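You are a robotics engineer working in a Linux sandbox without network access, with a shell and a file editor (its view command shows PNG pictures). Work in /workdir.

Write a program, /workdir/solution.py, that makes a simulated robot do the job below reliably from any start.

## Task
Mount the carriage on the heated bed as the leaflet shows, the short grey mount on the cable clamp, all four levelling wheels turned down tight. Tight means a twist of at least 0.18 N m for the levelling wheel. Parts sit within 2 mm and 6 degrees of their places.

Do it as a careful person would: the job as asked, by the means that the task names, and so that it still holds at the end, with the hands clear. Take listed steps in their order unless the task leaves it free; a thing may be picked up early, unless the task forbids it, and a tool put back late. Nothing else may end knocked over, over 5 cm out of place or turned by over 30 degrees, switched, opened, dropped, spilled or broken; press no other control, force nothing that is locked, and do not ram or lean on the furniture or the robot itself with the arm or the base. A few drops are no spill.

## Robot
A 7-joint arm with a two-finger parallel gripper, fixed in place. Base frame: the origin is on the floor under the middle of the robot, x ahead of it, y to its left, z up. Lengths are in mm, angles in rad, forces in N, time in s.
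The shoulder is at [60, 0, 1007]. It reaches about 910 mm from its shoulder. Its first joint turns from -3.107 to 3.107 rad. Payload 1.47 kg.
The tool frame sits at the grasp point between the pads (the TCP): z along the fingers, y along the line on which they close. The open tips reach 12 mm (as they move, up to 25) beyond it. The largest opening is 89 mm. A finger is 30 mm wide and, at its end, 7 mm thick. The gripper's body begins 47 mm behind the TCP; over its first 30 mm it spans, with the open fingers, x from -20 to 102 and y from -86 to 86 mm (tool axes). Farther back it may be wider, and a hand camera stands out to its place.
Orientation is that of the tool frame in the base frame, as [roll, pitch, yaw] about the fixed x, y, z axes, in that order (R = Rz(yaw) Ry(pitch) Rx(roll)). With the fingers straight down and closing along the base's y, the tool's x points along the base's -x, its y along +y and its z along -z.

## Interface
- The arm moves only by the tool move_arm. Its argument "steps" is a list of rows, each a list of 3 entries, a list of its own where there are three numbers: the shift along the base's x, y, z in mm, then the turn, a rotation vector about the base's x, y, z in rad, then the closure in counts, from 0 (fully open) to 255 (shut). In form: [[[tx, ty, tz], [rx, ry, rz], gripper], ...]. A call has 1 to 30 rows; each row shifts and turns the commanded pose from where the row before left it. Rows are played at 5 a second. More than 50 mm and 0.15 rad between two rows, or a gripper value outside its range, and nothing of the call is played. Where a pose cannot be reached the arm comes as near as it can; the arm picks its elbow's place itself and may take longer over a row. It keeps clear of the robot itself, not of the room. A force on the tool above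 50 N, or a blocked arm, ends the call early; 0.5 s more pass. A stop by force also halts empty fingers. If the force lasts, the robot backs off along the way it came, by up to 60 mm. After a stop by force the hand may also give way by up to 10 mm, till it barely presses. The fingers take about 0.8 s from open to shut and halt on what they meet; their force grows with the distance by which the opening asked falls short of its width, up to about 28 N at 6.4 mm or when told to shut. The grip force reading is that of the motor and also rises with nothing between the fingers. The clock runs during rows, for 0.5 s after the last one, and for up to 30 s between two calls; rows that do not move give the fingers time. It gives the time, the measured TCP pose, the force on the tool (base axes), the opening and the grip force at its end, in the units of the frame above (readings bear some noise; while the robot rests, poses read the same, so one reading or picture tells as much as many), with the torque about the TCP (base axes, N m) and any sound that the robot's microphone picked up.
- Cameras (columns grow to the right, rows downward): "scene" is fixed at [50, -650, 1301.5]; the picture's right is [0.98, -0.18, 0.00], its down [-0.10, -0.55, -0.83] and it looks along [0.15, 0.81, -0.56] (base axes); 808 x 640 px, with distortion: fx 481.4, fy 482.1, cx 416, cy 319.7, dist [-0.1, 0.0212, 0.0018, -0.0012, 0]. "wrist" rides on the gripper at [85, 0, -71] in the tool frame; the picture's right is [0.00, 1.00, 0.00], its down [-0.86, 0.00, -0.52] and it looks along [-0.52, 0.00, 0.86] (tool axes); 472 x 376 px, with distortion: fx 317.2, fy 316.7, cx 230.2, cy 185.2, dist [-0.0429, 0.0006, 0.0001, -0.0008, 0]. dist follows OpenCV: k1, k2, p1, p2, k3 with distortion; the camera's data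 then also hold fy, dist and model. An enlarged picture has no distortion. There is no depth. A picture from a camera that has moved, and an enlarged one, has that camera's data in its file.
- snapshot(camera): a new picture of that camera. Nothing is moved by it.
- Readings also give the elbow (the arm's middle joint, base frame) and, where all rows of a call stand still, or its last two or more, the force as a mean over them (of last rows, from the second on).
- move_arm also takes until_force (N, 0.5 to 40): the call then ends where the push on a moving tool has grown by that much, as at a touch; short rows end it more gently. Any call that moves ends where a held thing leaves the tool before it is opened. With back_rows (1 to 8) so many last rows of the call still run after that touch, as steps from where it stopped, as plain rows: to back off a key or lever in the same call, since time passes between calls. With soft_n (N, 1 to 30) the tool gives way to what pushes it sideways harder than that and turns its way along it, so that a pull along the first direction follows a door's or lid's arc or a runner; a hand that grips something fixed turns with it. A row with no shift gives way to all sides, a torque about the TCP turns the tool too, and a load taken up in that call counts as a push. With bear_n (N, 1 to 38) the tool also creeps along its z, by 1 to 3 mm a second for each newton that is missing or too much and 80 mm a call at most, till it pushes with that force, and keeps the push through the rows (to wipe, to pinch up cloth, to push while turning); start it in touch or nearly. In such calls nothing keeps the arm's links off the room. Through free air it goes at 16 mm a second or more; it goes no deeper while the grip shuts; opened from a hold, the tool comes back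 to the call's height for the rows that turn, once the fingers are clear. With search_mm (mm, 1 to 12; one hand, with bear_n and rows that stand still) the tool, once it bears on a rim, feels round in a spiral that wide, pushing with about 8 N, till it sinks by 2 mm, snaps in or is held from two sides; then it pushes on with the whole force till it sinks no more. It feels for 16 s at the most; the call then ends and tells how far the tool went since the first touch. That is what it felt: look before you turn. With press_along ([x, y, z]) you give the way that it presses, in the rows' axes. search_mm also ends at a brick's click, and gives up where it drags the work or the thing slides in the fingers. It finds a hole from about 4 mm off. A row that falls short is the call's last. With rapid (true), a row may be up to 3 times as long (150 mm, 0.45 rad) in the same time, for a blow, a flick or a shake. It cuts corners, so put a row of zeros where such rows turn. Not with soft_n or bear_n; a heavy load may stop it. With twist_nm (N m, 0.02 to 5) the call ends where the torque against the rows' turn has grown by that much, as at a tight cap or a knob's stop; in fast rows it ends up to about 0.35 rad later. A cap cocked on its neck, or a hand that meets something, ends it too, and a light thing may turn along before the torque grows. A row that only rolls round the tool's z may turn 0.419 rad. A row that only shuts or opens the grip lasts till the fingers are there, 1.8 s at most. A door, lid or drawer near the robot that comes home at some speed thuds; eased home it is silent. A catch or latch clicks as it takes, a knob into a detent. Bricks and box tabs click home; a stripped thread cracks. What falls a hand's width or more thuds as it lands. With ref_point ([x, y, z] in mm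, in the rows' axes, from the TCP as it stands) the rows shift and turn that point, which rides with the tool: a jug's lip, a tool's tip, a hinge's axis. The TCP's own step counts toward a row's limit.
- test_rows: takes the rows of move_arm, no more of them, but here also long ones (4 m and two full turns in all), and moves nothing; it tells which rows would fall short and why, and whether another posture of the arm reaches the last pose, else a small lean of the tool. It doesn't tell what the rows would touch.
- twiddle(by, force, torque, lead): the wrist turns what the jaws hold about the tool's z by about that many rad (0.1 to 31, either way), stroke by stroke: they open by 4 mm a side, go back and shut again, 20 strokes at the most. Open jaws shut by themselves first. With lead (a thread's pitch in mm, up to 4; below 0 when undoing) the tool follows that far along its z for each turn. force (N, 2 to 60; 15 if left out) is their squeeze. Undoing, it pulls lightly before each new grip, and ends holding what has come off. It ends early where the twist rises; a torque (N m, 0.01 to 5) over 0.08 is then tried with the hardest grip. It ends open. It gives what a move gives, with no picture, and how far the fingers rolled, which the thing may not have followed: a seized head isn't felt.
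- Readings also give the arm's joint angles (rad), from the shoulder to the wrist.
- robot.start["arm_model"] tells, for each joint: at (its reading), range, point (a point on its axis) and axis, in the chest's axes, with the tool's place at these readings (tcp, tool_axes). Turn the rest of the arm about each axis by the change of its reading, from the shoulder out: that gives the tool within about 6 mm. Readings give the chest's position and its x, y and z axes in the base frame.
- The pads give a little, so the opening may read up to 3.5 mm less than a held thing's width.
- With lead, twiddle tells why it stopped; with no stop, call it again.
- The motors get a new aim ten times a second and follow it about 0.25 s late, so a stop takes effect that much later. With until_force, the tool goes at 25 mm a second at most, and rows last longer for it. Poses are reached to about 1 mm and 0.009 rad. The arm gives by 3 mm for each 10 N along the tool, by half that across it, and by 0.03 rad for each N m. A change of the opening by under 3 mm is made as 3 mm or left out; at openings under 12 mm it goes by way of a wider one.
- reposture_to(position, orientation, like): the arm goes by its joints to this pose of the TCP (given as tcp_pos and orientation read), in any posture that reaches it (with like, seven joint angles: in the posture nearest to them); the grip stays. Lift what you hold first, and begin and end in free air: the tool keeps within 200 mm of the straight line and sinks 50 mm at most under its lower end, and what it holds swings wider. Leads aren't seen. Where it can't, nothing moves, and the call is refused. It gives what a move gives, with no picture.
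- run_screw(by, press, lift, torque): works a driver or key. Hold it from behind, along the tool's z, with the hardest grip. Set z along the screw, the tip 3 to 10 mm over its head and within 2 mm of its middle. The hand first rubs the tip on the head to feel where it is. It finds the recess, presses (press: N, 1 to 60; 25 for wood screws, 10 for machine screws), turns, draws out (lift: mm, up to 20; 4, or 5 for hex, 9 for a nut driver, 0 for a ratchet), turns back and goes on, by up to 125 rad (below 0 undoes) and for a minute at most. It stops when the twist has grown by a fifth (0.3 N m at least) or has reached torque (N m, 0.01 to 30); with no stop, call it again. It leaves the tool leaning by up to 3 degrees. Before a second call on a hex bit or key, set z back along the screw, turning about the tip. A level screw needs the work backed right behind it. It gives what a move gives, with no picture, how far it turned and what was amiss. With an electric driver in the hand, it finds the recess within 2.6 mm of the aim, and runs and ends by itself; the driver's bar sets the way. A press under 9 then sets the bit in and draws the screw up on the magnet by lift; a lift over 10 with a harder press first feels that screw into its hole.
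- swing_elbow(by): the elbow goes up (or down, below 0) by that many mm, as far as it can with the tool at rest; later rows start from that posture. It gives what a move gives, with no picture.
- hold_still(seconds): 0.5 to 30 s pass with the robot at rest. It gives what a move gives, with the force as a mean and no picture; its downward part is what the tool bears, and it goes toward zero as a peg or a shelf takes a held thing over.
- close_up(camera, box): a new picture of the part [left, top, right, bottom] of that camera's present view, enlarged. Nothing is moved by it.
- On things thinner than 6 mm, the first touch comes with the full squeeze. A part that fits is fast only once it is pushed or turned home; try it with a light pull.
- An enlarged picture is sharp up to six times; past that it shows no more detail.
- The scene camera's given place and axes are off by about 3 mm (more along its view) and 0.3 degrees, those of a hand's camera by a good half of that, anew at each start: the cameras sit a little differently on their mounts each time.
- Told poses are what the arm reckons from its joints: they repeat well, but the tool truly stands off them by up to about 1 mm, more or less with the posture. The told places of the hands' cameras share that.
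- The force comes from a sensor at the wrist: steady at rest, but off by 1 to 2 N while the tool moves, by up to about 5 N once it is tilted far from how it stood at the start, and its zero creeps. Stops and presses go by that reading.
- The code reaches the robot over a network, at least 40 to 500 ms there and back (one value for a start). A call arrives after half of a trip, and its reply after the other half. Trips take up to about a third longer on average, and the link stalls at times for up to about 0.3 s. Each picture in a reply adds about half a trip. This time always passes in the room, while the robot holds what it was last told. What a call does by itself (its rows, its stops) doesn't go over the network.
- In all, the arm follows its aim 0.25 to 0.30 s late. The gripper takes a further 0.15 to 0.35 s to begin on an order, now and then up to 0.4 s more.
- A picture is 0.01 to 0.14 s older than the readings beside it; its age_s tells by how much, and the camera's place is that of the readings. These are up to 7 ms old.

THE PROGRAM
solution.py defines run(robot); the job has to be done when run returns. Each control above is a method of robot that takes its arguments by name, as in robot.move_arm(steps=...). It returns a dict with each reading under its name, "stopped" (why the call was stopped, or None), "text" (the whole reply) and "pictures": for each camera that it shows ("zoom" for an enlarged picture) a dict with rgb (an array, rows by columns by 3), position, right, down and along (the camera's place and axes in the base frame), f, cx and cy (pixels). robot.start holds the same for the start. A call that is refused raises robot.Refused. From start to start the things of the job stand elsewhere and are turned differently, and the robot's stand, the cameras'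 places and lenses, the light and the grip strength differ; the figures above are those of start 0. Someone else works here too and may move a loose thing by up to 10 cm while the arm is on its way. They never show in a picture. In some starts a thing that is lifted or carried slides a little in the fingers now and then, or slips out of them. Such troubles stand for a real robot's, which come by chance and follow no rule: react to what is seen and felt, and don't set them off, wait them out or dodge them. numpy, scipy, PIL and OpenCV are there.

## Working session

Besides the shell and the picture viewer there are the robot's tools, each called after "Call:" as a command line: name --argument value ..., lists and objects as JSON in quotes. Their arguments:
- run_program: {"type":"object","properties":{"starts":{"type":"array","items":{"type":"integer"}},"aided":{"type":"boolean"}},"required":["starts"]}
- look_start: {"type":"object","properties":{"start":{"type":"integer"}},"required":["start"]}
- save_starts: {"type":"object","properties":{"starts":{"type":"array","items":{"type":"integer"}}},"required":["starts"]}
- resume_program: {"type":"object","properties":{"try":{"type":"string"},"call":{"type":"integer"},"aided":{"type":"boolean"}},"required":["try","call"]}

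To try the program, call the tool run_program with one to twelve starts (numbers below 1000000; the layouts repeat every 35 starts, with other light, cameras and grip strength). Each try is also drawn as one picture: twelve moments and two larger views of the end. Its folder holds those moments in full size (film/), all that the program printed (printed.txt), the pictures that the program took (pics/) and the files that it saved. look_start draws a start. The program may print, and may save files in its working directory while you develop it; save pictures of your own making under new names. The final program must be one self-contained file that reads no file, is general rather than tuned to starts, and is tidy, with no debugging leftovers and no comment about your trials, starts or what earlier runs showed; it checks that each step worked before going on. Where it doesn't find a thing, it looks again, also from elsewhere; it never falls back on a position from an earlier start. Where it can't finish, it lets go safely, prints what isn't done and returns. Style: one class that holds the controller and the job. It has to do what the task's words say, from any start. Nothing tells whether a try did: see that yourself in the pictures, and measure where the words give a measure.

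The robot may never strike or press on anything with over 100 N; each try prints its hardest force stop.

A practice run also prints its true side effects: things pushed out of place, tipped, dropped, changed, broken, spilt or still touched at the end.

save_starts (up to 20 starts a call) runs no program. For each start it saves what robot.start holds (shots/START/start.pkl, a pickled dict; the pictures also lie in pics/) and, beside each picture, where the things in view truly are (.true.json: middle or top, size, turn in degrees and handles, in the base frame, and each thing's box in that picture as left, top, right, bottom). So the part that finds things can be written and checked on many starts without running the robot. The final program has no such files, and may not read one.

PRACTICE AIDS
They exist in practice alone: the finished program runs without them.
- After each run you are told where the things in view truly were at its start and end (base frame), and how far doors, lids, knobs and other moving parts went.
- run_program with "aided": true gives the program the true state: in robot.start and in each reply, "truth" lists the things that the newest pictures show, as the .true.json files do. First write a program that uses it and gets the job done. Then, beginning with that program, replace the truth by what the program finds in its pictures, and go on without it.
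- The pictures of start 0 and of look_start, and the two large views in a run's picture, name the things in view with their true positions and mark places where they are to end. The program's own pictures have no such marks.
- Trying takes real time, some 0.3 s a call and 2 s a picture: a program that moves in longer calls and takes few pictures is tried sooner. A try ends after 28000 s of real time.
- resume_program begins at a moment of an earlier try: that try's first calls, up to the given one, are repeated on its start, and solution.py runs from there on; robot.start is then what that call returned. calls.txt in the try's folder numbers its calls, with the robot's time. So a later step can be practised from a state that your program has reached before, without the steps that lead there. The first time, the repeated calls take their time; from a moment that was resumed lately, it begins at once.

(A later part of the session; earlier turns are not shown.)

```bash
cd /workdir; cat src/b_find.py
```

```text
# ---------------------------------------------------------------- finding things

def plan_view(view, centre, half, step):
    """The picture laid flat on a level plane: colours, a mask of what is seen, and the points."""
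    ticks = np.arange(-half, half, step)
    points = carry(centre, np.stack([*np.meshgrid(ticks, ticks), np.zeros((len(ticks),) * 2)], -1))
    pixels = project(view, points)
    clear = ~silhouette(view, view.screens, grow=2) & (view.rgb.max(-1) > 0)
    return sample(view.rgb, pixels), sample(clear.astype(np.float32), pixels) > 0.99, points


def spot_beds(view, height):
    """Poses of the dark squares on wood that could be the bed, the likeliest first."""
    step = 3.0
    rgb, seen, points = plan_view(view, level((0, 0, height)), 1100, step)
    masks = colours(rgb, wood_tone(rgb[::2, ::2]))
    found = []
    for blob in blobs(opened(masks["grey"] & (masks["bright"] < -0.3) & seen, 3), 1000):
        core = opened(blob, 60 / step)
        around = grown(core, 40 / step) & ~grown(core, 10 / step) & seen
        if core.sum() < 900 or around.sum() < 100:
            continue
        _, sides, angle = cv2.minAreaRect(np.argwhere(core)[:, ::-1].astype(np.float32))
        scale = np.mean(sides) * step / (2 * PLATE)
        merit = masks["wood"][around].mean() * min(sides) / max(sides) * core.sum() / np.prod(sides)
        if merit > 0.35 and 0.65 < scale < 1.5:
            eye = view.eye[:3, 3]
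            middle = points[core].mean(0)
            found.append((merit - abs(np.log(scale)), level(middle, np.radians(angle)),
                          level(eye + (middle - eye) / scale, np.radians(angle))))
    return [entry[1:] for entry in sorted(found, key=lambda entry: -entry[0])]


def turn_by_mark(view, bed):
    """Turns the bed's pose so that the printed cable box lies at its first screw; None without one."""
    points, ways = dots_on(loop(CABLE_MARK), 2.0)
    offsets = np.array([-3, -1, 0, 1, 3])[:, None] * np.cross(ways, (0, 0, 1))[:, None]
    poses = [bed @ level((0, 0, 0), quarter * np.pi / 2) for quarter in range(4)]
    marks = []
    for pose in poses:
        grey = sample(view.rgb, project(view, carry(pose, points[:, None] + offsets))).mean(-1)
        marks.append(np.mean(grey[:, 1:4].max(1) > 1.15 * grey[:, [0, 4]].max(1)))
    return poses[np.argmax(marks)] if max(marks) > 0.45 else None


def part_mask(view, thing, masks):
    """The pixels that have a part's colour and do not belong to something already known."""
    shades = ("red", "orange") if thing.colour in ("red", "orange") else (thing.colour,)
    mask = np.any([masks[shade] for shade in shades], 0) & (view.rgb.max(-1) > 20)
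    if thing.colour == "grey":
        mask &= masks["bright"] > np.where(silhouette(view, view.screens, ["black"], 1.5), -0.42, -1.3)
    return mask & ~silhouette(view, view.screens, shades, 1.5) & ~silhouette(view, view.screens[:1], grow=1.5)


def spot_parts(view, thing, wood, bench):
    """Patches on the bench that have a part's colour and roughly its size, as (place, mask, merit) triples."""
    masks, mm = colours(view.rgb, wood), view.f / (view.eye[2, 3] - bench)
    mask = opened(part_mask(view, thing, masks), (4 if thing.colour == "grey" else 1.5) * mm)
    ground = masks["wood"] | silhouette(view, view.screens)
    found = []
    for group in blobs(grown(mask, {"blue": 19, "green": 3}.get(thing.colour, 0) * mm)):
        patch = group & mask if thing is CARRIAGE else group & ~grown(~group, 3 * mm * (thing is CLAMP))
        place = on_plane(view, middle_of(patch), bench + thing.middle[2])
        expected = silhouette(view, [(thing, level(place - thing.middle))], [thing.colour]).sum()
        if not (patch.any() and 0.35 * expected < patch.sum() < (2.4 if thing is WHEEL else 5) * expected):
            continue
        gap = (26 if thing is CARRIAGE else 3.5) * mm
        on_bench = ground[grown(patch, gap + 7 * mm) & ~grown(patch, gap)].mean() + 0.5 * (thing is CARRIAGE)
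        hue = masks[thing.colour][patch].mean() if thing is TALL_MOUNT else 1.0
        if on_bench > 0.35:
            found.append((place, patch, hue * on_bench - abs(np.log(patch.sum() / expected))))
    return found


def overlay(drawn, patch):
    """The shift in pixels that best lays a silhouette on a patch, and how well they then agree."""
    halo = grown(drawn, 3) & ~drawn
    left, top, width, height = cv2.boundingRect((drawn | halo).astype(np.uint8))
    stamp = (drawn / drawn.sum() - 0.8 * halo / max(halo.sum(), 1))[top:top + height, left:left + width]
    x, y, across, down = cv2.boundingRect(patch.astype(np.uint8))
    field = np.pad(patch[y:y + down, x:x + across], ((height, height), (width, width)))
    _, score, _, corner = cv2.minMaxLoc(cv2.matchTemplate(field.astype(np.float32), stamp.astype(np.float32), cv2.TM_CCORR))
    return np.array([x - width - left, y - height - top]) + corner, score


def laid_on(view, thing, patch, pose, floor):
    """Stands a part, turned as in a pose, on a floor where it best covers a patch; gives the score and the pose."""
    pose = lifted(pose, floor - carry(pose, thing.hull)[:, 2].min())
    middle, target = carry(pose, thing.middle), middle_of(patch)
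    drawn = silhouette(view, [(thing, frame(on_plane(view, target, middle[2]) - middle) @ pose)], [thing.colour])
    shift, score = overlay(drawn, patch) if drawn.any() else (0.0, 0.0)
    return score, frame(on_plane(view, target + shift, middle[2]) - middle) @ pose


def resting_poses(view, thing, patch, floor):
    """For each way in which a part may lie flat on a floor, the (score, pose) pairs that best explain a patch."""
    found = []
    for rest in thing.rests:
        yaws = [0.0] if thing.round and abs(np.sin(length(rest))) < 0.01 else np.arange(40) * np.pi / 20
        trials = [laid_on(view, thing, patch, level((0, 0, 0), yaw) @ frame(turn=rest), floor) for yaw in yaws]
        scores = np.array([score for score, _ in trials])
        peaks = np.flatnonzero(scores == maximum_filter1d(scores, 5, mode="wrap"))
        found += [trials[peak] for peak in peaks[np.argsort(-scores[peaks])][:4]]
    return found


def propped_poses(view, thing, patch, poses, floors):
    """The tilted kin of some poses that best explain a patch."""
    trials = [max((laid_on(view, thing, patch, frame(turn=lean * way) @ pose, floor) for floor in floors),
                  key=lambda trial: trial[0])
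              for pose in poses for lean in (0.22, 0.5, 0.8) for way in circle(10)]
    return [pose for _, pose in sorted(trials, key=lambda trial: -trial[0])[:32]]


def colour_share(view, thing, pose, wood):
    """How much of a part at this pose has the part's colour in the picture."""
    drawn = silhouette(view, [(thing, pose)], [thing.colour]) & ~silhouette(view, view.screens[:1])
    masks = colours(view.rgb, wood)
    right = masks["red"] | masks["orange"] if thing is WHEEL else masks[thing.colour]
    return (right & drawn).sum() / max(drawn.sum(), 1)


def paper_in(masks):
    return masks["grey"] & (masks["bright"] > -0.25)


def spot_leaflet(views, bed, wood):
    """The foot of the leaflet behind the bed, as a pose (x along it, y into it) and half its length."""
    step, feet = 2.0, []
    for view in views:
        bare = SimpleNamespace(**{**vars(view), "screens": view.screens[:1]})
        rgb, seen, points = plan_view(bare, lifted(bed, -BENCH_BELOW_BED), 500, step)
        masks = colours(rgb, wood)
        paper = opened(paper_in(masks) & seen, 5)
        for blob in blobs(grown(paper, 3), 4000):
            front = blob.argmax(0)
            for column in np.flatnonzero(blob.any(0) & (front > 300)):
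                before = (slice(front[column] - 5, front[column]), column)
                if (masks["wood"][before] & seen[before]).all():
                    feet.append(points[front[column] + 3, column])
    if len(feet) < 50:
        return None
    feet = carry(inv(bed), feet)
    votes = []
    for turn in np.arange(-0.7, 0.7, 0.015):
        depth = feet @ (-np.sin(turn), np.cos(turn), 0)
        counts, limits = np.histogram(depth, np.arange(0, 700, 3))
        counts = np.convolve(counts, (1, 1, 1), "same")
        votes.append((counts.max(), turn, limits[counts.argmax()] + 1.5))
    _, turn, depth = max(votes)
    line = bed @ level((0, 0, -BENCH_BELOW_BED), turn) @ frame((0, depth, 0))
    along = np.arange(-700, 700, step)
    strip, sheet = carry(line, np.outer(along, (1, 0, 0)) + (0, 9, 15)), np.zeros(len(along))
    for view in views:
        masks = colours(view.rgb, wood)
        signs = (1.0 * paper_in(masks) - masks["wood"]) * ~silhouette(view, view.screens[:1], grow=2)
        sheet += sample(signs, project(view, strip)[None])[0]
    agreement = np.convolve(np.clip(sheet, -1, 1), np.ones(int(LEAFLET_WIDTH / step)), "same")
    middles = along[agreement > agreement.max() - 3]
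    return line @ frame((middles.mean(), 0, 0)), (LEAFLET_WIDTH + np.ptp(middles)) / 2


# ---------------------------------------------------------------- grips

LEANS = (0.0, 0.12, 0.24, 0.36, 0.48, 0.6, 0.75, 0.9)
RIGHTING_LEAN = 1.0
CAMERA_HOUSING = box((17, 108), (-32, 32), (-110, -45), "black")


def hand_points(opening):
    """Points round the fingers, the hand's body and its camera, in the tool frame."""
    finger = opening / 2 + 9
    return np.array([(x, side * y, z) for side in (-1, 1) for x, y, z in (
        (-15, finger, 22), (15, finger, 22), (-20, finger + 12, -5), (20, finger + 12, -5), (-20, 86, -47), (20, 86, -47),
        (-45, 60, -90), (45, 60, -90), (108, 28, -47), (120, 28, -80), (-60, 50, -160), (60, 50, -160))], float)


def grip_at(place, yaw, width, lean=0.0):
    """The tool pose with the finger tips at a place; leaning fingers grip toward their lower corner."""
    aside = min(16 * lean, 13.0)
    rise = (15 - aside) * np.sin(lean) - min(3 * lean, 1.2)
    return leaning(hand(place + (0, 0, rise), yaw), lean) @ frame((aside, 0, -finger_reach(width)))


def grip_of(goal, width, lean, cost):
    """A tool pose, the width between the fingers, the lean at which to set the part down, and a cost.

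    Only a grip that costs nothing serves for mounting.
    """
    return SimpleNamespace(goal=goal, width=width, lean=lean, cost=cost, blocked=False)


def holding_grips(thing, pose, lean):
    """The grips on a part that stands upright, or nearly so."""
    return [grip_of(pose @ grip_at(place, yaw, width, lean), width, lean, 30.0 * (width != thing.width))
            for place, yaw, width in thing.holds]


def righting_grips(thing, pose):
    """Grips that take a fallen part near a corner of the pads, so that leaning the hand raises its top."""
    top, lean = pose[:3, 2], lean_of(pose)
    if not thing.round:
        across = np.cross(pose[:3, 0], (0, 0, 1))
        top = across * np.copysign(1, across @ top)
    turns = [0.0]
    if lean > 2.9 or thing.smooth and lean > 1.4:
        turns = np.arange(0, 2 * np.pi, 0.2) if thing is WHEEL else [0.0, np.pi]
    width = thing.width if thing.round else np.ptp(thing.hull[:, 0])
    side = 9.0 if thing is WHEEL and lean > 2.3 else -7.0
    middle = carry(pose, thing.middle)
    height = middle[2] - carry(pose, thing.hull)[:, 2].min()
    needed = np.clip(lean - RIGHTING_LEAN - 0.12, 0, 0.45 if thing is WHEEL else 0.15)
    grips = []
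    for tilt in (0.0, 0.15, 0.3, 0.45):
        depth = min(8.0, (height - 1.2 - (15 - side) * np.sin(tilt)) / np.cos(tilt))
        release, cost = min(RIGHTING_LEAN, lean - tilt), 1 + 40 * abs(tilt - needed)
        grips += [grip_of(leaning(hand(middle, np.arctan2(-top[1], -top[0]) + turn), -tilt)
                          @ frame((-side, 0, depth - finger_reach(width))), width, release, cost) for turn in turns]
    return grips


def plain_grips(thing, pose):
    """Grips across a part, however it lies, which serve to bring it to a better place."""
    points, yaws = carry(pose, thing.points), np.arange(0, 2 * np.pi, 0.1)
    middle = carry(pose, thing.middle)
    tips = np.r_[middle[:2], max(points[:, 2].min() + 2, middle[2] - 8)]
    widths = np.ptp(points[:, :2] @ [-np.sin(yaws), np.cos(yaws)], axis=0)
    steady = (-widths > maximum_filter1d(-widths, 7, mode="wrap") - 0.5) & (widths < 60)
    return [grip_of(grip_at(tips, yaw, width, lean), width, lean, 12 + 10 * lean)
            for yaw, width in zip(yaws[steady], widths[steady]) for lean in (0.0, 0.2, 0.4, 0.6)]


def makeshift_grips(grips):
    """Grips shifted toward the edge or the tip of the fingers, for a part in a narrow place."""
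    return [grip_of(grip.goal @ frame((aside, 0, -back)), grip.width, grip.lean, grip.cost + 10 + 0.3 * abs(aside) + back)
            for grip in grips for aside in (0, -9, 9) for back in (0, 4)]


def room(goal, opening, obstacles):
    """How far the hand keeps from the obstacles and, if the fingers reach below it, from the floor."""
    floor, points = obstacles
    fingers, local = finger_shape(opening), carry(inv(goal), points)
    gaps = [(np.abs(local - solid.centre) - solid.half).max(1).min(initial=20.0)
            for solid in fingers.solids + [CAMERA_HOUSING]]
    lowest = carry(goal, fingers.hull)[:, 2].min() - floor
    return min(gaps + [lowest if lowest < 0 else 20.0])
```

```bash
cd /workdir; sed -n 1,470p src/c_job.py
```

```text
# ---------------------------------------------------------------- the robot and its job

STEPS = [(CLAMP, SCREWS[0]), (SHORT_MOUNT, SCREWS[0] + (0, 0, 3)), *[(TALL_MOUNT, screw) for screw in SCREWS[1:]],
         (CARRIAGE, np.array([0.0, 0, 18])), *[(WHEEL, screw + (0, 0, 21)) for screw in SCREWS]]
TIGHT = 0.18
STARTED = 4.5           # the height over its seat of a wheel whose thread has just taken
SEATED = 3.8            # the greatest height, as one picture measures it, of a part that is down on its seat
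SURE = 0.76             # the merit of a fit that needs no second look
CRAMPED = -7.0          # the least ease of a pose that the arm still goes to
FULL_OPENING = 88.8
SHUT = 255
STILL = (np.zeros(3), np.zeros(3))
USUAL_BED_HEIGHT = 750.0
STROKE_END = 2.5
ARM_LENGTH, WRIST_BEHIND, WRIST_ASIDE = 648.8, 246.8, 76.0
FLAT = (4, 4, 0.3, 1e-4, 1e-4, 0.15)       # how far a fit may shift and turn a part that lies flat
PROPPED = (3, 3, 3, 0.08, 0.08, 0.1)
MAP_HALF, MAP_STEP = 510.0, 3.0
LOOKOUT = 290.0         # the height over the bed from which the bench is looked over


def stroke_step(lean):
    """The turn of one row: a plain roll of the hand may be faster than a leaning hand's turn."""
    return 0.14 if lean else 0.4


class BedAssembler:
    """The arm's controller and the job. A step that goes wrong raises RuntimeError and is tried anew."""

    def __init__(self, robot):
        self.robot = robot
        self.troubles = (RuntimeError, robot.Refused)
        self.state = robot.start
        self.closure = 0
        self.shoulder = np.add(robot.start["chest position"], robot.start["arm_model"]["point"][1])
        self.wrist = view_of(robot.start["pictures"]["wrist"])
        self.camera = inv(self.tool) @ self.wrist.eye
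        self.bed = self.wood = self.leaflet = None
        self.placed = []        # mounted parts, with their poses on the bed
        self.sighted = []       # places where loose parts seem to lie, the likeliest first
        self.map_centre = self.cells = None
        self.clutter = np.ones((int(2 * MAP_HALF / MAP_STEP),) * 2, bool)
        self.failed_grips = []
        self.held = self.grasp = self.held_width = self.release_lean = None

    # ------------------------------------------------------------ arm

    @property
    def tool(self):
        return frame(self.state["tcp_pos"], Rotation.from_euler("xyz", self.state["orientation"]).as_rotvec())

    @property
    def bench(self):
        return self.bed[2, 3] - BENCH_BELOW_BED

    @property
    def assembly(self):
        return [] if self.bed is None else [(BED, self.bed)] + [(thing, self.bed @ seat) for thing, seat in self.placed]

    def play(self, rows, **guards):
        """Plays (shift, turn) rows; tells whether a guard stopped them."""
        steps = [[list(map(float, shift)), list(map(float, turn)), self.closure] for shift, turn in rows]
        for first in range(0, len(steps), 30):
            self.state = self.robot.move_arm(steps=steps[first:first + 30], **guards)
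            if self.held and self.state["opening"] < self.held_width - 4:
                raise RuntimeError(f"the {self.held.name} slipped out of the fingers")
            if self.state["stopped"]:
                if not guards:
                    raise RuntimeError(self.state["stopped"])
                return True
        return False

    def set_opening(self, opening):
        closure = int(np.clip(round((FULL_OPENING - opening) / 0.35), 0, SHUT)) if opening else SHUT
        if closure != self.closure:
            self.closure = closure
            self.play([STILL] * 3)

    def bearing(self, place):
        return np.arctan2(place[1] - self.shoulder[1], place[0] - self.shoulder[0])

    def radius(self, place):
        return length((place - self.shoulder)[..., :2])

    def wrist_at(self, pose):
        """The way from the shoulder to the wrist at this tool pose."""
        behind = carry(pose, (0, 0, -WRIST_BEHIND)) - self.shoulder
        aside = behind - pose[:3, 2] * (behind @ pose[:3, 2])
        return behind - WRIST_ASIDE * aside / length(aside)

    def spare_reach(self, pose):
        """How much farther the arm could stretch at this tool pose."""
        return ARM_LENGTH - length(self.wrist_at(pose))

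    def wrist_bend(self, pose):
        """The angle between the forearm and the fingers; near 0 the wrist may flip over."""
        wrist = self.wrist_at(pose)
        elbow = 0.24 + 0.85 * np.arccos(min(1.0, length(wrist) / ARM_LENGTH))
        slope = np.arctan2(-wrist[2], length(wrist[:2])) + elbow
        return np.arccos(pose[:3, 2] @ np.r_[np.cos(slope) * wrist[:2] / length(wrist[:2]), -np.sin(slope)])

    def in_reach(self, pose):
        """The pose, shifted along its bearing if it is too far or too near."""
        outward = (pose[:3, 3] - self.shoulder) * (1, 1, 0) / self.radius(pose[:3, 3])
        pose = frame(outward * max(0.0, 290 - self.radius(pose[:3, 3]))) @ pose
        while self.spare_reach(pose) < 15 and self.radius(pose[:3, 3]) > 300:
            pose = frame(-5 * outward) @ pose
        return pose

    def last_joint(self, pose):
        """The angle of the last joint at this pose, with the elbow up."""
        return wrap(np.pi + self.bearing(pose[:3, 3]) - yaw_of(pose))

    def path(self, start, goal, step=40.0):
        """Poses on the straight way to a goal; the hand turns the way that its last joint allows."""
        spin = (wrap(self.bearing(goal[:3, 3]) - self.bearing(start[:3, 3]))
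                + self.last_joint(start) - self.last_joint(goal))
        if length(turn_between(start, goal)) < 0.1 and length(goal[:2, 3] - start[:2, 3]) < 30:
            spin = wrap(spin)
        tilt, shift = turn_between(level((0, 0, 0), spin) @ start, goal), goal[:3, 3] - start[:3, 3]
        count = int(max(length(shift) / step, (abs(spin) + length(tilt)) / 0.14)) + 1
        poses = []
        for share in np.linspace(0, 1, count + 1):
            pose = level((0, 0, 0), (share - 1) * spin) @ frame(turn=share * tilt) @ level((0, 0, 0), spin) @ start
            pose[:3, 3] = start[:3, 3] + share * shift
            poses.append(pose)
        return poses

    def follow(self, poses, rest=2, **guards):
        rows = [(b[:3, 3] - a[:3, 3], turn_between(a, b)) for a, b in zip(poses, poses[1:])]
        return self.play(rows + [STILL] * rest, **guards)

    def move(self, goal, step=40.0, rest=2, **guards):
        return self.follow(self.path(self.tool, goal, step), rest, **guards)

    def settle(self, goal, points, within):
        """Nudges the hand until these points of the tool frame stand over their goals."""
        for _ in range(8):
            errors = carry(goal, points) - carry(self.tool, points)
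            if length(errors[:, :2]).max() < within:
                break
            turn = turn_between(self.tool, goal) * (length(turn_between(self.tool, goal)) > 0.006)
            shift = errors.mean(0) - np.cross(turn, carry(self.tool, points).mean(0) - self.tool[:3, 3])
            self.play([(0.5 * shift, 0.6 * turn), STILL])
            within += 0.05

    def headroom(self, pose):
        """How far the hand keeps from the leaflet at this pose."""
        if self.leaflet is None:
            return np.inf
        foot, half = self.leaflet
        points = hand_points(max(self.state["opening"], WHEEL.width + 12))
        if self.held:
            points = np.vstack([points, carry(self.grasp, self.held.hull)])
        x, y, z = carry(inv(foot) @ pose, points).T
        return np.max([z * LEAFLET_LEAN - y, np.abs(x) - half, z - LEAFLET_HEIGHT], 0).min()

    def route(self, goal):
        """Poses that lead to a goal over everything that stands on the bench, and round the leaflet."""
        points = [(x, y, 26) for x in (-15, 15) for y in (-25, 25)]
        if self.held:
            points = np.vstack([points, carry(self.grasp, self.held.hull)])
        ends = [self.tool, goal, upright(self.tool), upright(goal)]
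        hang = max(np.max(-np.asarray(points) @ pose[2, :3]) for pose in ends)
        safe = self.bed[2, 3] + (55 if any(thing is CARRIAGE for thing, _ in self.placed) else 43) + hang
        start, end = (lifted(pose, max(0.0, safe - pose[2, 3])) for pose in (self.tool, goal))
        routes = [[], [upright(start), upright(end)]]
        for way in (-30, -80):
            hub = carry(self.bed, (0, way, max(start[2, 3], end[2, 3]) - self.bed[2, 3]))
            first, last = (frame(hub - pose[:3, 3]) @ pose for pose in (start, end))
            routes += [[first, last], [upright(first), upright(last)], [upright(start), upright(last)],
                       [upright(first), upright(end)]]

        def margin(pose):
            return min(self.headroom(pose), 10 * self.spare_reach(pose), 15 + 15 * self.wrist_bend(pose))

        enough, paths = min(20.0, margin(self.tool) - 1, margin(goal) - 1), []
        for between in routes:
            stops = [self.tool, start, *between, end, goal]
            poses = stops[:1] + [pose for a, b in zip(stops, stops[1:]) if not np.allclose(a, b, atol=1e-3)
                                 for pose in self.path(a, b, 25.0 if self.held else 40.0)[1:]]
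            paths.append((min(map(margin, poses)), poses))
            if paths[-1][0] >= enough:
                break
        return max(paths, key=lambda entry: entry[0])[1]

    def travel(self, goal):
        self.follow(self.route(goal))
        if length(self.tool[:3, 3] - goal[:3, 3]) > 6 or length(turn_between(self.tool, goal)) > 0.06:
            raise RuntimeError("the arm fell short of its goal")

    def reposture(self, goal):
        """Goes to a pose in free air and arrives there with the elbow up."""
        place = goal[:3, 3]
        self.state = self.robot.reposture_to(
            position=place.tolist(), orientation=Rotation.from_matrix(goal[:3, :3]).as_euler("xyz").tolist(),
            like=[float(self.bearing(place)), 0.0, 0.0, 1.9, 0.0, 1.2, float(self.last_joint(goal))])
        self.play([STILL] * 2)

    def parking(self):
        """A tool pose high between the robot and the bed."""
        way = (self.bed[:3, 3] - self.shoulder)[:2]
        place = np.r_[self.shoulder[:2] + 400 * way / length(way), self.bed[2, 3] + 200]
        return self.easiest(lambda yaw: hand(place, yaw))

    def restore_posture(self):
        """Undoes a sideways drift of the elbow or a flip of the wrist."""
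        _, _, swivel, _, roll, bend, _ = self.state["joint angles"]
        if abs(swivel) > 0.7 or abs(roll) > 1.8 or bend < 0:
            goal = self.parking()
            self.follow(self.route(goal))
            if self.tool[2, 3] > goal[2, 3] - 60:
                self.reposture(goal)

    def ease(self, pose):
        """How comfortable a tool pose is, by the joints' limits, the reach and the leaflet."""
        joint = abs(self.last_joint(pose))
        return min((2.8 - joint) * 100, self.headroom(pose) - 8, (self.spare_reach(pose) - 8) * 10, 30.0)

    def easiest(self, pose_at, joint=None, bonus=lambda pose: 0.0):
        """The most comfortable pose_at(yaw), with the last joint near a given angle or else near its present one."""
        joint = self.last_joint(self.tool) if joint is None else joint
        return max(map(pose_at, np.arange(0, 2 * np.pi, 0.1)),
                   key=lambda pose: self.ease(pose) - abs(self.last_joint(pose) - joint) + bonus(pose))

    def least_leaning(self, pose_at, **options):
        """The most upright pose_at(yaw, lean) that is comfortable, or else the least uncomfortable."""
        goals = [self.easiest(lambda yaw: pose_at(yaw, lean), **options) for lean in LEANS]
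        return next((goal for goal in goals if self.ease(goal) > 5), max(goals, key=self.ease))

    def lean_for(self, place):
        """The least lean with which the fingers can work at a place of the bed."""
        place = carry(self.bed, place)
        poses = [grip_at(place + (0, 0, 12), self.bearing(place) + np.pi + 0.9, WHEEL.width, lean) for lean in LEANS]
        return next((lean for lean, pose in zip(LEANS, poses) if self.spare_reach(pose) > 8), LEANS[-1])

    # ------------------------------------------------------------ looking

    def look(self, points=None, margin=1.0):
        """A picture from the hand's camera, enlarged round these points if there are any."""
        self.wrist.eye = self.tool @ self.camera
        if points is None:
            picture = self.robot.snapshot(camera="wrist")["pictures"]["wrist"]
        else:
            size, pixels = self.wrist.size, project(self.wrist, points)
            half = size * np.clip(((np.ptp(pixels, axis=0) * margin + 12) / size).max(), 1 / 6, 0.97) / 2
            middle = np.clip((pixels.min(0) + pixels.max(0)) / 2, half, size - half)
            limits = [int(value) for value in np.r_[middle - half, middle + half].round()]
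            picture = self.robot.close_up(camera="wrist", box=limits)["pictures"]["zoom"]
        view = view_of(picture, [(finger_shape(self.state["opening"]), self.tool)] + self.assembly)
        view.eye = self.wrist.eye
        return view

    def viewpoint(self, place, yaw, distance, lean=0.0, above=0.0):
        """The tool pose from which the camera sees a place from that far, that much above the picture's middle."""
        pose = leaning(hand((0, 0, 0), yaw), lean)
        return frame(place - carry(pose @ self.camera, (0, -above, distance))) @ pose

    def face(self, place, distance, turn=0.0):
        """Aims the camera at a place, with the hand turned by about that much from how it stands."""
        joint = self.last_joint(self.tool) - np.copysign(turn, self.last_joint(self.tool))
        self.travel(self.least_leaning(lambda yaw, lean: self.viewpoint(place, yaw, distance, lean, 22), joint=joint))

    def find_bed(self):
        """Finds the bed from the start's pictures, else from further places round the robot."""
        start, pictures = self.tool, self.robot.start["pictures"]
        views = [view_of(pictures["scene"]), view_of(pictures["wrist"], [(finger_shape(self.state["opening"]), start)])]
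        high = max(start[2, 3], self.shoulder[2] + 40)
        self.set_opening(12)
        for sweep in (0.0, -0.6, 0.6, -1.2, 1.2, -1.8):
            for rough, _ in [guess for view in views for guess in spot_beds(view, USUAL_BED_HEIGHT)[:2]]:
                if self.confirm_bed(rough[:3, 3], high):
                    return
            bearing = self.bearing(start[:3, 3]) + sweep
            place = np.r_[self.shoulder[:2] + 400 * np.array([np.cos(bearing), np.sin(bearing)]), high + 60]
            self.reposture(hand(place, bearing - 0.5))
            views = [self.look(), view_of(self.robot.snapshot(camera="scene")["pictures"]["scene"])]
        raise RuntimeError("the heated bed was not found")

    def confirm_bed(self, place, high):
        if not 300 < self.radius(place) < 850:
            return False
        goal = self.viewpoint(place, self.bearing(place) - 0.7, 250)
        self.reposture(self.in_reach(lifted(goal, high - goal[2, 3])))
        view = self.look()
        for _, bed in spot_beds(view, place[2])[:2]:
            bed, _ = fit(view, BED, bed, (20, 20, 20, 1e-4, 1e-4, 0.2), (14, 9, 6, 4, 3))
            close = self.look(carry(bed, BED.hull))
            bed, quality = fit(close, BED, bed, (9, 9, 9, 1e-4, 1e-4, 0.1), (5, 3, 2, 1.5))
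            bed = turn_by_mark(close, bed)
            if quality > 0.5 and bed is not None:
                self.bed, self.wood = bed, wood_tone(view.rgb)
                self.map_centre = bed[:3, 3] - (0, 0, BENCH_BELOW_BED)
                return True
        return False

    def survey(self, offset=(0, 0)):
        """Looks over the bench from above, on to its ends, and notes where loose parts seem to lie."""
        self.set_opening(12)
        facing, views = yaw_of(self.bed) + np.pi / 2, []
        for x, y in ((130, -150), (130, 60), (-170, 60), (-170, -150)):
            place = carry(self.bed, (x + offset[0], y + offset[1], LOOKOUT))
            self.travel(self.in_reach(hand(place, min(facing, self.bearing(place) - 0.4))))
            views.append(self.look())
        self.leaflet = self.leaflet or spot_leaflet(views, self.bed, self.wood)
        for _ in range(6):
            goal = self.next_lookout(views)
            if goal is None:
                break
            self.travel(goal)
            views.append(self.look())
        entries = []
        for view in views:
            self.map_bench(view)
            for thing in (CLAMP, SHORT_MOUNT, TALL_MOUNT, CARRIAGE, WHEEL):
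                for place, _, merit in spot_parts(view, thing, self.wood, self.bench):
                    doubt = 0.7 * self.near_bed(place, 0) + max(0.0, length(place - self.map_centre) - 360) / 150
                    if self.within_range(place):
                        entries.append((merit - doubt, thing, place))
        self.sighted = [entry[1:] for entry in sorted(entries, key=lambda entry: -entry[0])]
        self.log("survey", len(views), [(round(float(m), 2), t.name[:5], *p[:2].round().astype(int).tolist()) for m, t, p in sorted(entries, key=lambda entry: -entry[0])])

    def next_lookout(self, views):
        """The tool pose that shows most of the bench that these views leave out; None if little is left."""
        seen = bare = False
        for view in views:
            rgb, clear, cells = plan_view(view, level(self.map_centre), MAP_HALF, MAP_STEP)
            clear &= in_view(view, cells, 15) & (length(cells - view.eye[:3, 3]) < 650)
            seen, bare = seen | clear, bare | clear & colours(rgb, self.wood)["wood"]
        unseen = grown(opened(bare, 9), 75 / MAP_STEP) & ~seen & ~self.near_bed(cells, 15) & self.within_range(cells)
        cells = cells[opened(unseen, 5)]

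        def gain(pose):
            x, y, _ = carry(inv(pose), cells).T
            return np.sum((np.abs(x + 55) < 115) & (np.abs(y) < 220)) * MAP_STEP ** 2 * (self.ease(pose) > 5)

        goal = max((self.in_reach(hand(carry(self.bed, (x, y, LOOKOUT)), yaw)) for x in range(-260, 240, 120)
                    for y in (-170, -55, 60) for yaw in np.arange(12) * np.pi / 6), key=gain)
        self.log("lookout", gain(goal), carry(inv(self.bed), goal[:3, 3]), len(cells) * 9)
        return goal if gain(goal) > 1500 else None

    def map_bench(self, view, taken=()):
        """Notes where the bench is not bare in a view, leaving out the (shape, pose) pairs that are taken off it."""
        rgb, seen, self.cells = plan_view(view, level(self.map_centre), MAP_HALF, MAP_STEP)
        gone = sample(silhouette(view, taken, grow=3).astype(np.float32), project(view, self.cells)) > 0
        self.clutter[seen | gone] = opened(~colours(rgb, self.wood)["wood"] & seen & ~gone, 3)[seen | gone]

    def near_bed(self, place, margin):
        return np.abs(carry(inv(self.bed), place)[..., :2]).max(-1) < BOARD + margin

    def within_range(self, place):
        """Whether a loose part could lie there: near the bed, within reach and not behind the leaflet."""
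        near = (self.radius(place) < 880) & (length(place - self.map_centre) < MAP_HALF)
        if self.leaflet is None:
            return near
        x, y, _ = np.moveaxis(carry(inv(self.leaflet[0]), place), -1, 0)
        return near & ((y < 5) | (np.abs(x) > self.leaflet[1] + np.maximum(0.0, y)))

    def calibrate(self):
        """Measures the bed and the camera's mount from four sides, and their height by a light touch."""
        views, middle = [], self.bed[:3, 3]
        for side in (0.5, 2.0, 3.6, 5.4):
            goal = self.viewpoint(middle, self.bearing(middle) - side, 230)
            self.travel(self.in_reach(lifted(goal, max(0.0, 20 - self.headroom(goal)) / LEAFLET_LEAN)))
            for corner in rim(BED.solids[0], 1):
                views.append(self.look(carry(self.bed, 0.9 * corner + 22 * circle(8))))
        self.bed, mount = calibrate(views, self.bed)
        self.camera = self.camera @ mount
        self.set_opening(8)
        place = self.bed[:3, 3] + (0, 0, finger_reach(8))
        touch = self.easiest(lambda yaw: hand(place, yaw))
        self.travel(lifted(touch, 10))
        if not self.move(lifted(touch, -8), 1.5, 0, until_force=2.5):
            raise RuntimeError("the bed is not where the pictures show it")
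        self.play([STILL] * 2)
        error = self.tool[2, 3] - place[2]
        self.bed = lifted(self.bed, error)
        self.camera = frame((0, 0, -error)) @ self.camera
        self.log("bed", self.bed[:3, 3], yaw_of(self.bed), "camera", self.camera[:3, 3], mount[:3, 3], error)

    def track_bed(self, place, cover):
        """Measures the bed anew round one of its places, as it has some play in its holder.

        The cover is the (shape, pose) pair of the part in hand or on that place.
        """
        view = self.look(carry(self.bed, place * (1, 1, 0) + (70 if place[0] else 130) * circle(8)))
        view.screens = [screen for screen in view.screens if screen[0] is not BED] + [cover]
        spread = (2, 2, 0.05, 1e-4, 1e-4, 0.02)
        bed, quality = fit(view, BED, self.bed, spread)
        if quality < 0.9:
            poses = [self.bed @ frame((x, y, 0)) for x in (-3, 0, 3) for y in (-3, 0, 3)]
            bed, quality = best_fit(view, BED, poses, spread)
        self.log("track", carry(bed, place) - carry(self.bed, place), float(yaw_of(bed)) * 57.3, quality)
        if quality > 0.65:
            self.bed = level(bed[:3, 3], yaw_of(bed))

    def is_threaded(self, thing, pose):
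        x, y, z = (carry(inv(self.bed), pose[:3, 3]) - SCREWS).T
        return thing is WHEEL and np.any((np.hypot(x, y) < 5) & (z < SCREW_TOP - 1))

    def sunk(self, thing, pose):
        """The share of a part that would lie inside the bench or the bed at this pose."""
        points = carry(pose, thing.points)
        return np.mean(points[:, 2] < surface_under(self.assembly[:1], points, self.bench) - 3)

    def floors_under(self, view, thing, patch):
        """The heights at which the part that shows as a patch may be lying."""
        rises = np.arange(60)
        ray = np.array([on_plane(view, middle_of(patch), self.bench + thing.middle[2] + rise) for rise in rises])
        heights = surface_under(self.assembly, ray, self.bench)
        floors = {self.bench, *heights[np.abs(heights - self.bench - rises) < 4]}
        if self.near_bed(ray[10], 50 if thing is CARRIAGE else 0):
            floors |= {self.bed[2, 3] + rise for rise in ((0, 18, SCREW_TOP) if thing is CARRIAGE else (0,))}
        return floors

    def measure(self, wide, thing, patch):
        """The pose of the loose part that shows as a patch in a wide view, and how sure that is."""
        floors = self.floors_under(wide, thing, patch)
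        trials = [trial for floor in floors for trial in resting_poses(wide, thing, patch, floor)]
        trials.sort(key=lambda trial: -trial[0])
        if trials[0][0] < 0.4:
            return None, 0.0
        close = self.look(carry(trials[0][1], thing.hull), 1.6)
        poses = [pose for score, pose in trials if score > trials[0][0] - 0.25]

        def merit(entry):
            pose, quality = entry
            return quality + 0.04 * (lean_of(pose) < 0.01) - 0.06 * (not lies_flat(pose)) - self.sunk(thing, pose)

        def laid_flat(pose):
            return best_fit(close, thing, phases_of(thing, pose), FLAT, spans=(4, 3, 2, 1.2, 0.7, 0.7))

        found = [laid_flat(pose) for pose in poses]
        flat = max(map(merit, found))
        if max(map(merit, found)) < SURE or len(floors) > 1:
            found += sift(close, thing, poses[:4] + propped_poses(wide, thing, patch, poses[:5], floors))
            pose, _ = max(found, key=merit)
            if lean_of(pose) < 0.08:
                places = [on_plane(close, project(close, pose[:3, 3]), floor) for floor in floors]
                found += [laid_flat(level(place, yaw_of(pose))) for place in places]
        best = max(found, key=merit)
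        pose = best[0]
        share = colour_share(close, thing, pose, self.wood)
        self.log("measure", thing.name, pose[:3, 3], "lean", lean_of(pose), "q", merit(best), "flat", flat, "share", share, "score", trials[0][0])
        if share < 0.55 or self.is_threaded(thing, pose):
            return None, 0.0
        return flipped(thing, pose) if thing.smooth and lean_of(pose) > np.pi / 2 else pose, merit(best)

    def inspect(self, thing, place):
        """Looks for a loose part at a place, from further sides while in doubt; gives its pose or None."""
        self.set_opening(FULL_OPENING if thing is CARRIAGE else 12)
        found = [(0.7 if thing.colour == "grey" else 0.62, None, None)]
        for turn in (0.0, 2.0, 1.2):
            self.face(place, 270 if thing is CARRIAGE else 210, turn)
            wide = self.look()
            blind = silhouette(wide, wide.screens[:1]) | np.pad(np.zeros(wide.size[::-1] - 2, bool), 1, constant_values=1)
            spots = [spot for spot in spot_parts(wide, thing, self.wood, self.bench)
                     if self.within_range(spot[0]) and length(spot[0] - place) < 170]
            for spot, patch, _ in sorted(spots, key=lambda spot: length(spot[0] - place) - 60 * spot[2])[:3]:
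                pose, merit = self.measure(wide, thing, patch)
                covered = (grown(patch, 3) & blind).any()
                found.append((merit - 0.1 * covered + 0.06 * (thing is CARRIAGE), pose, wide))
                if merit > 0.55 or not turn and (covered or self.near_bed(spot, 30)):
                    place = spot
                    break
            else:
                break
            if found[-1][0] > SURE:
```

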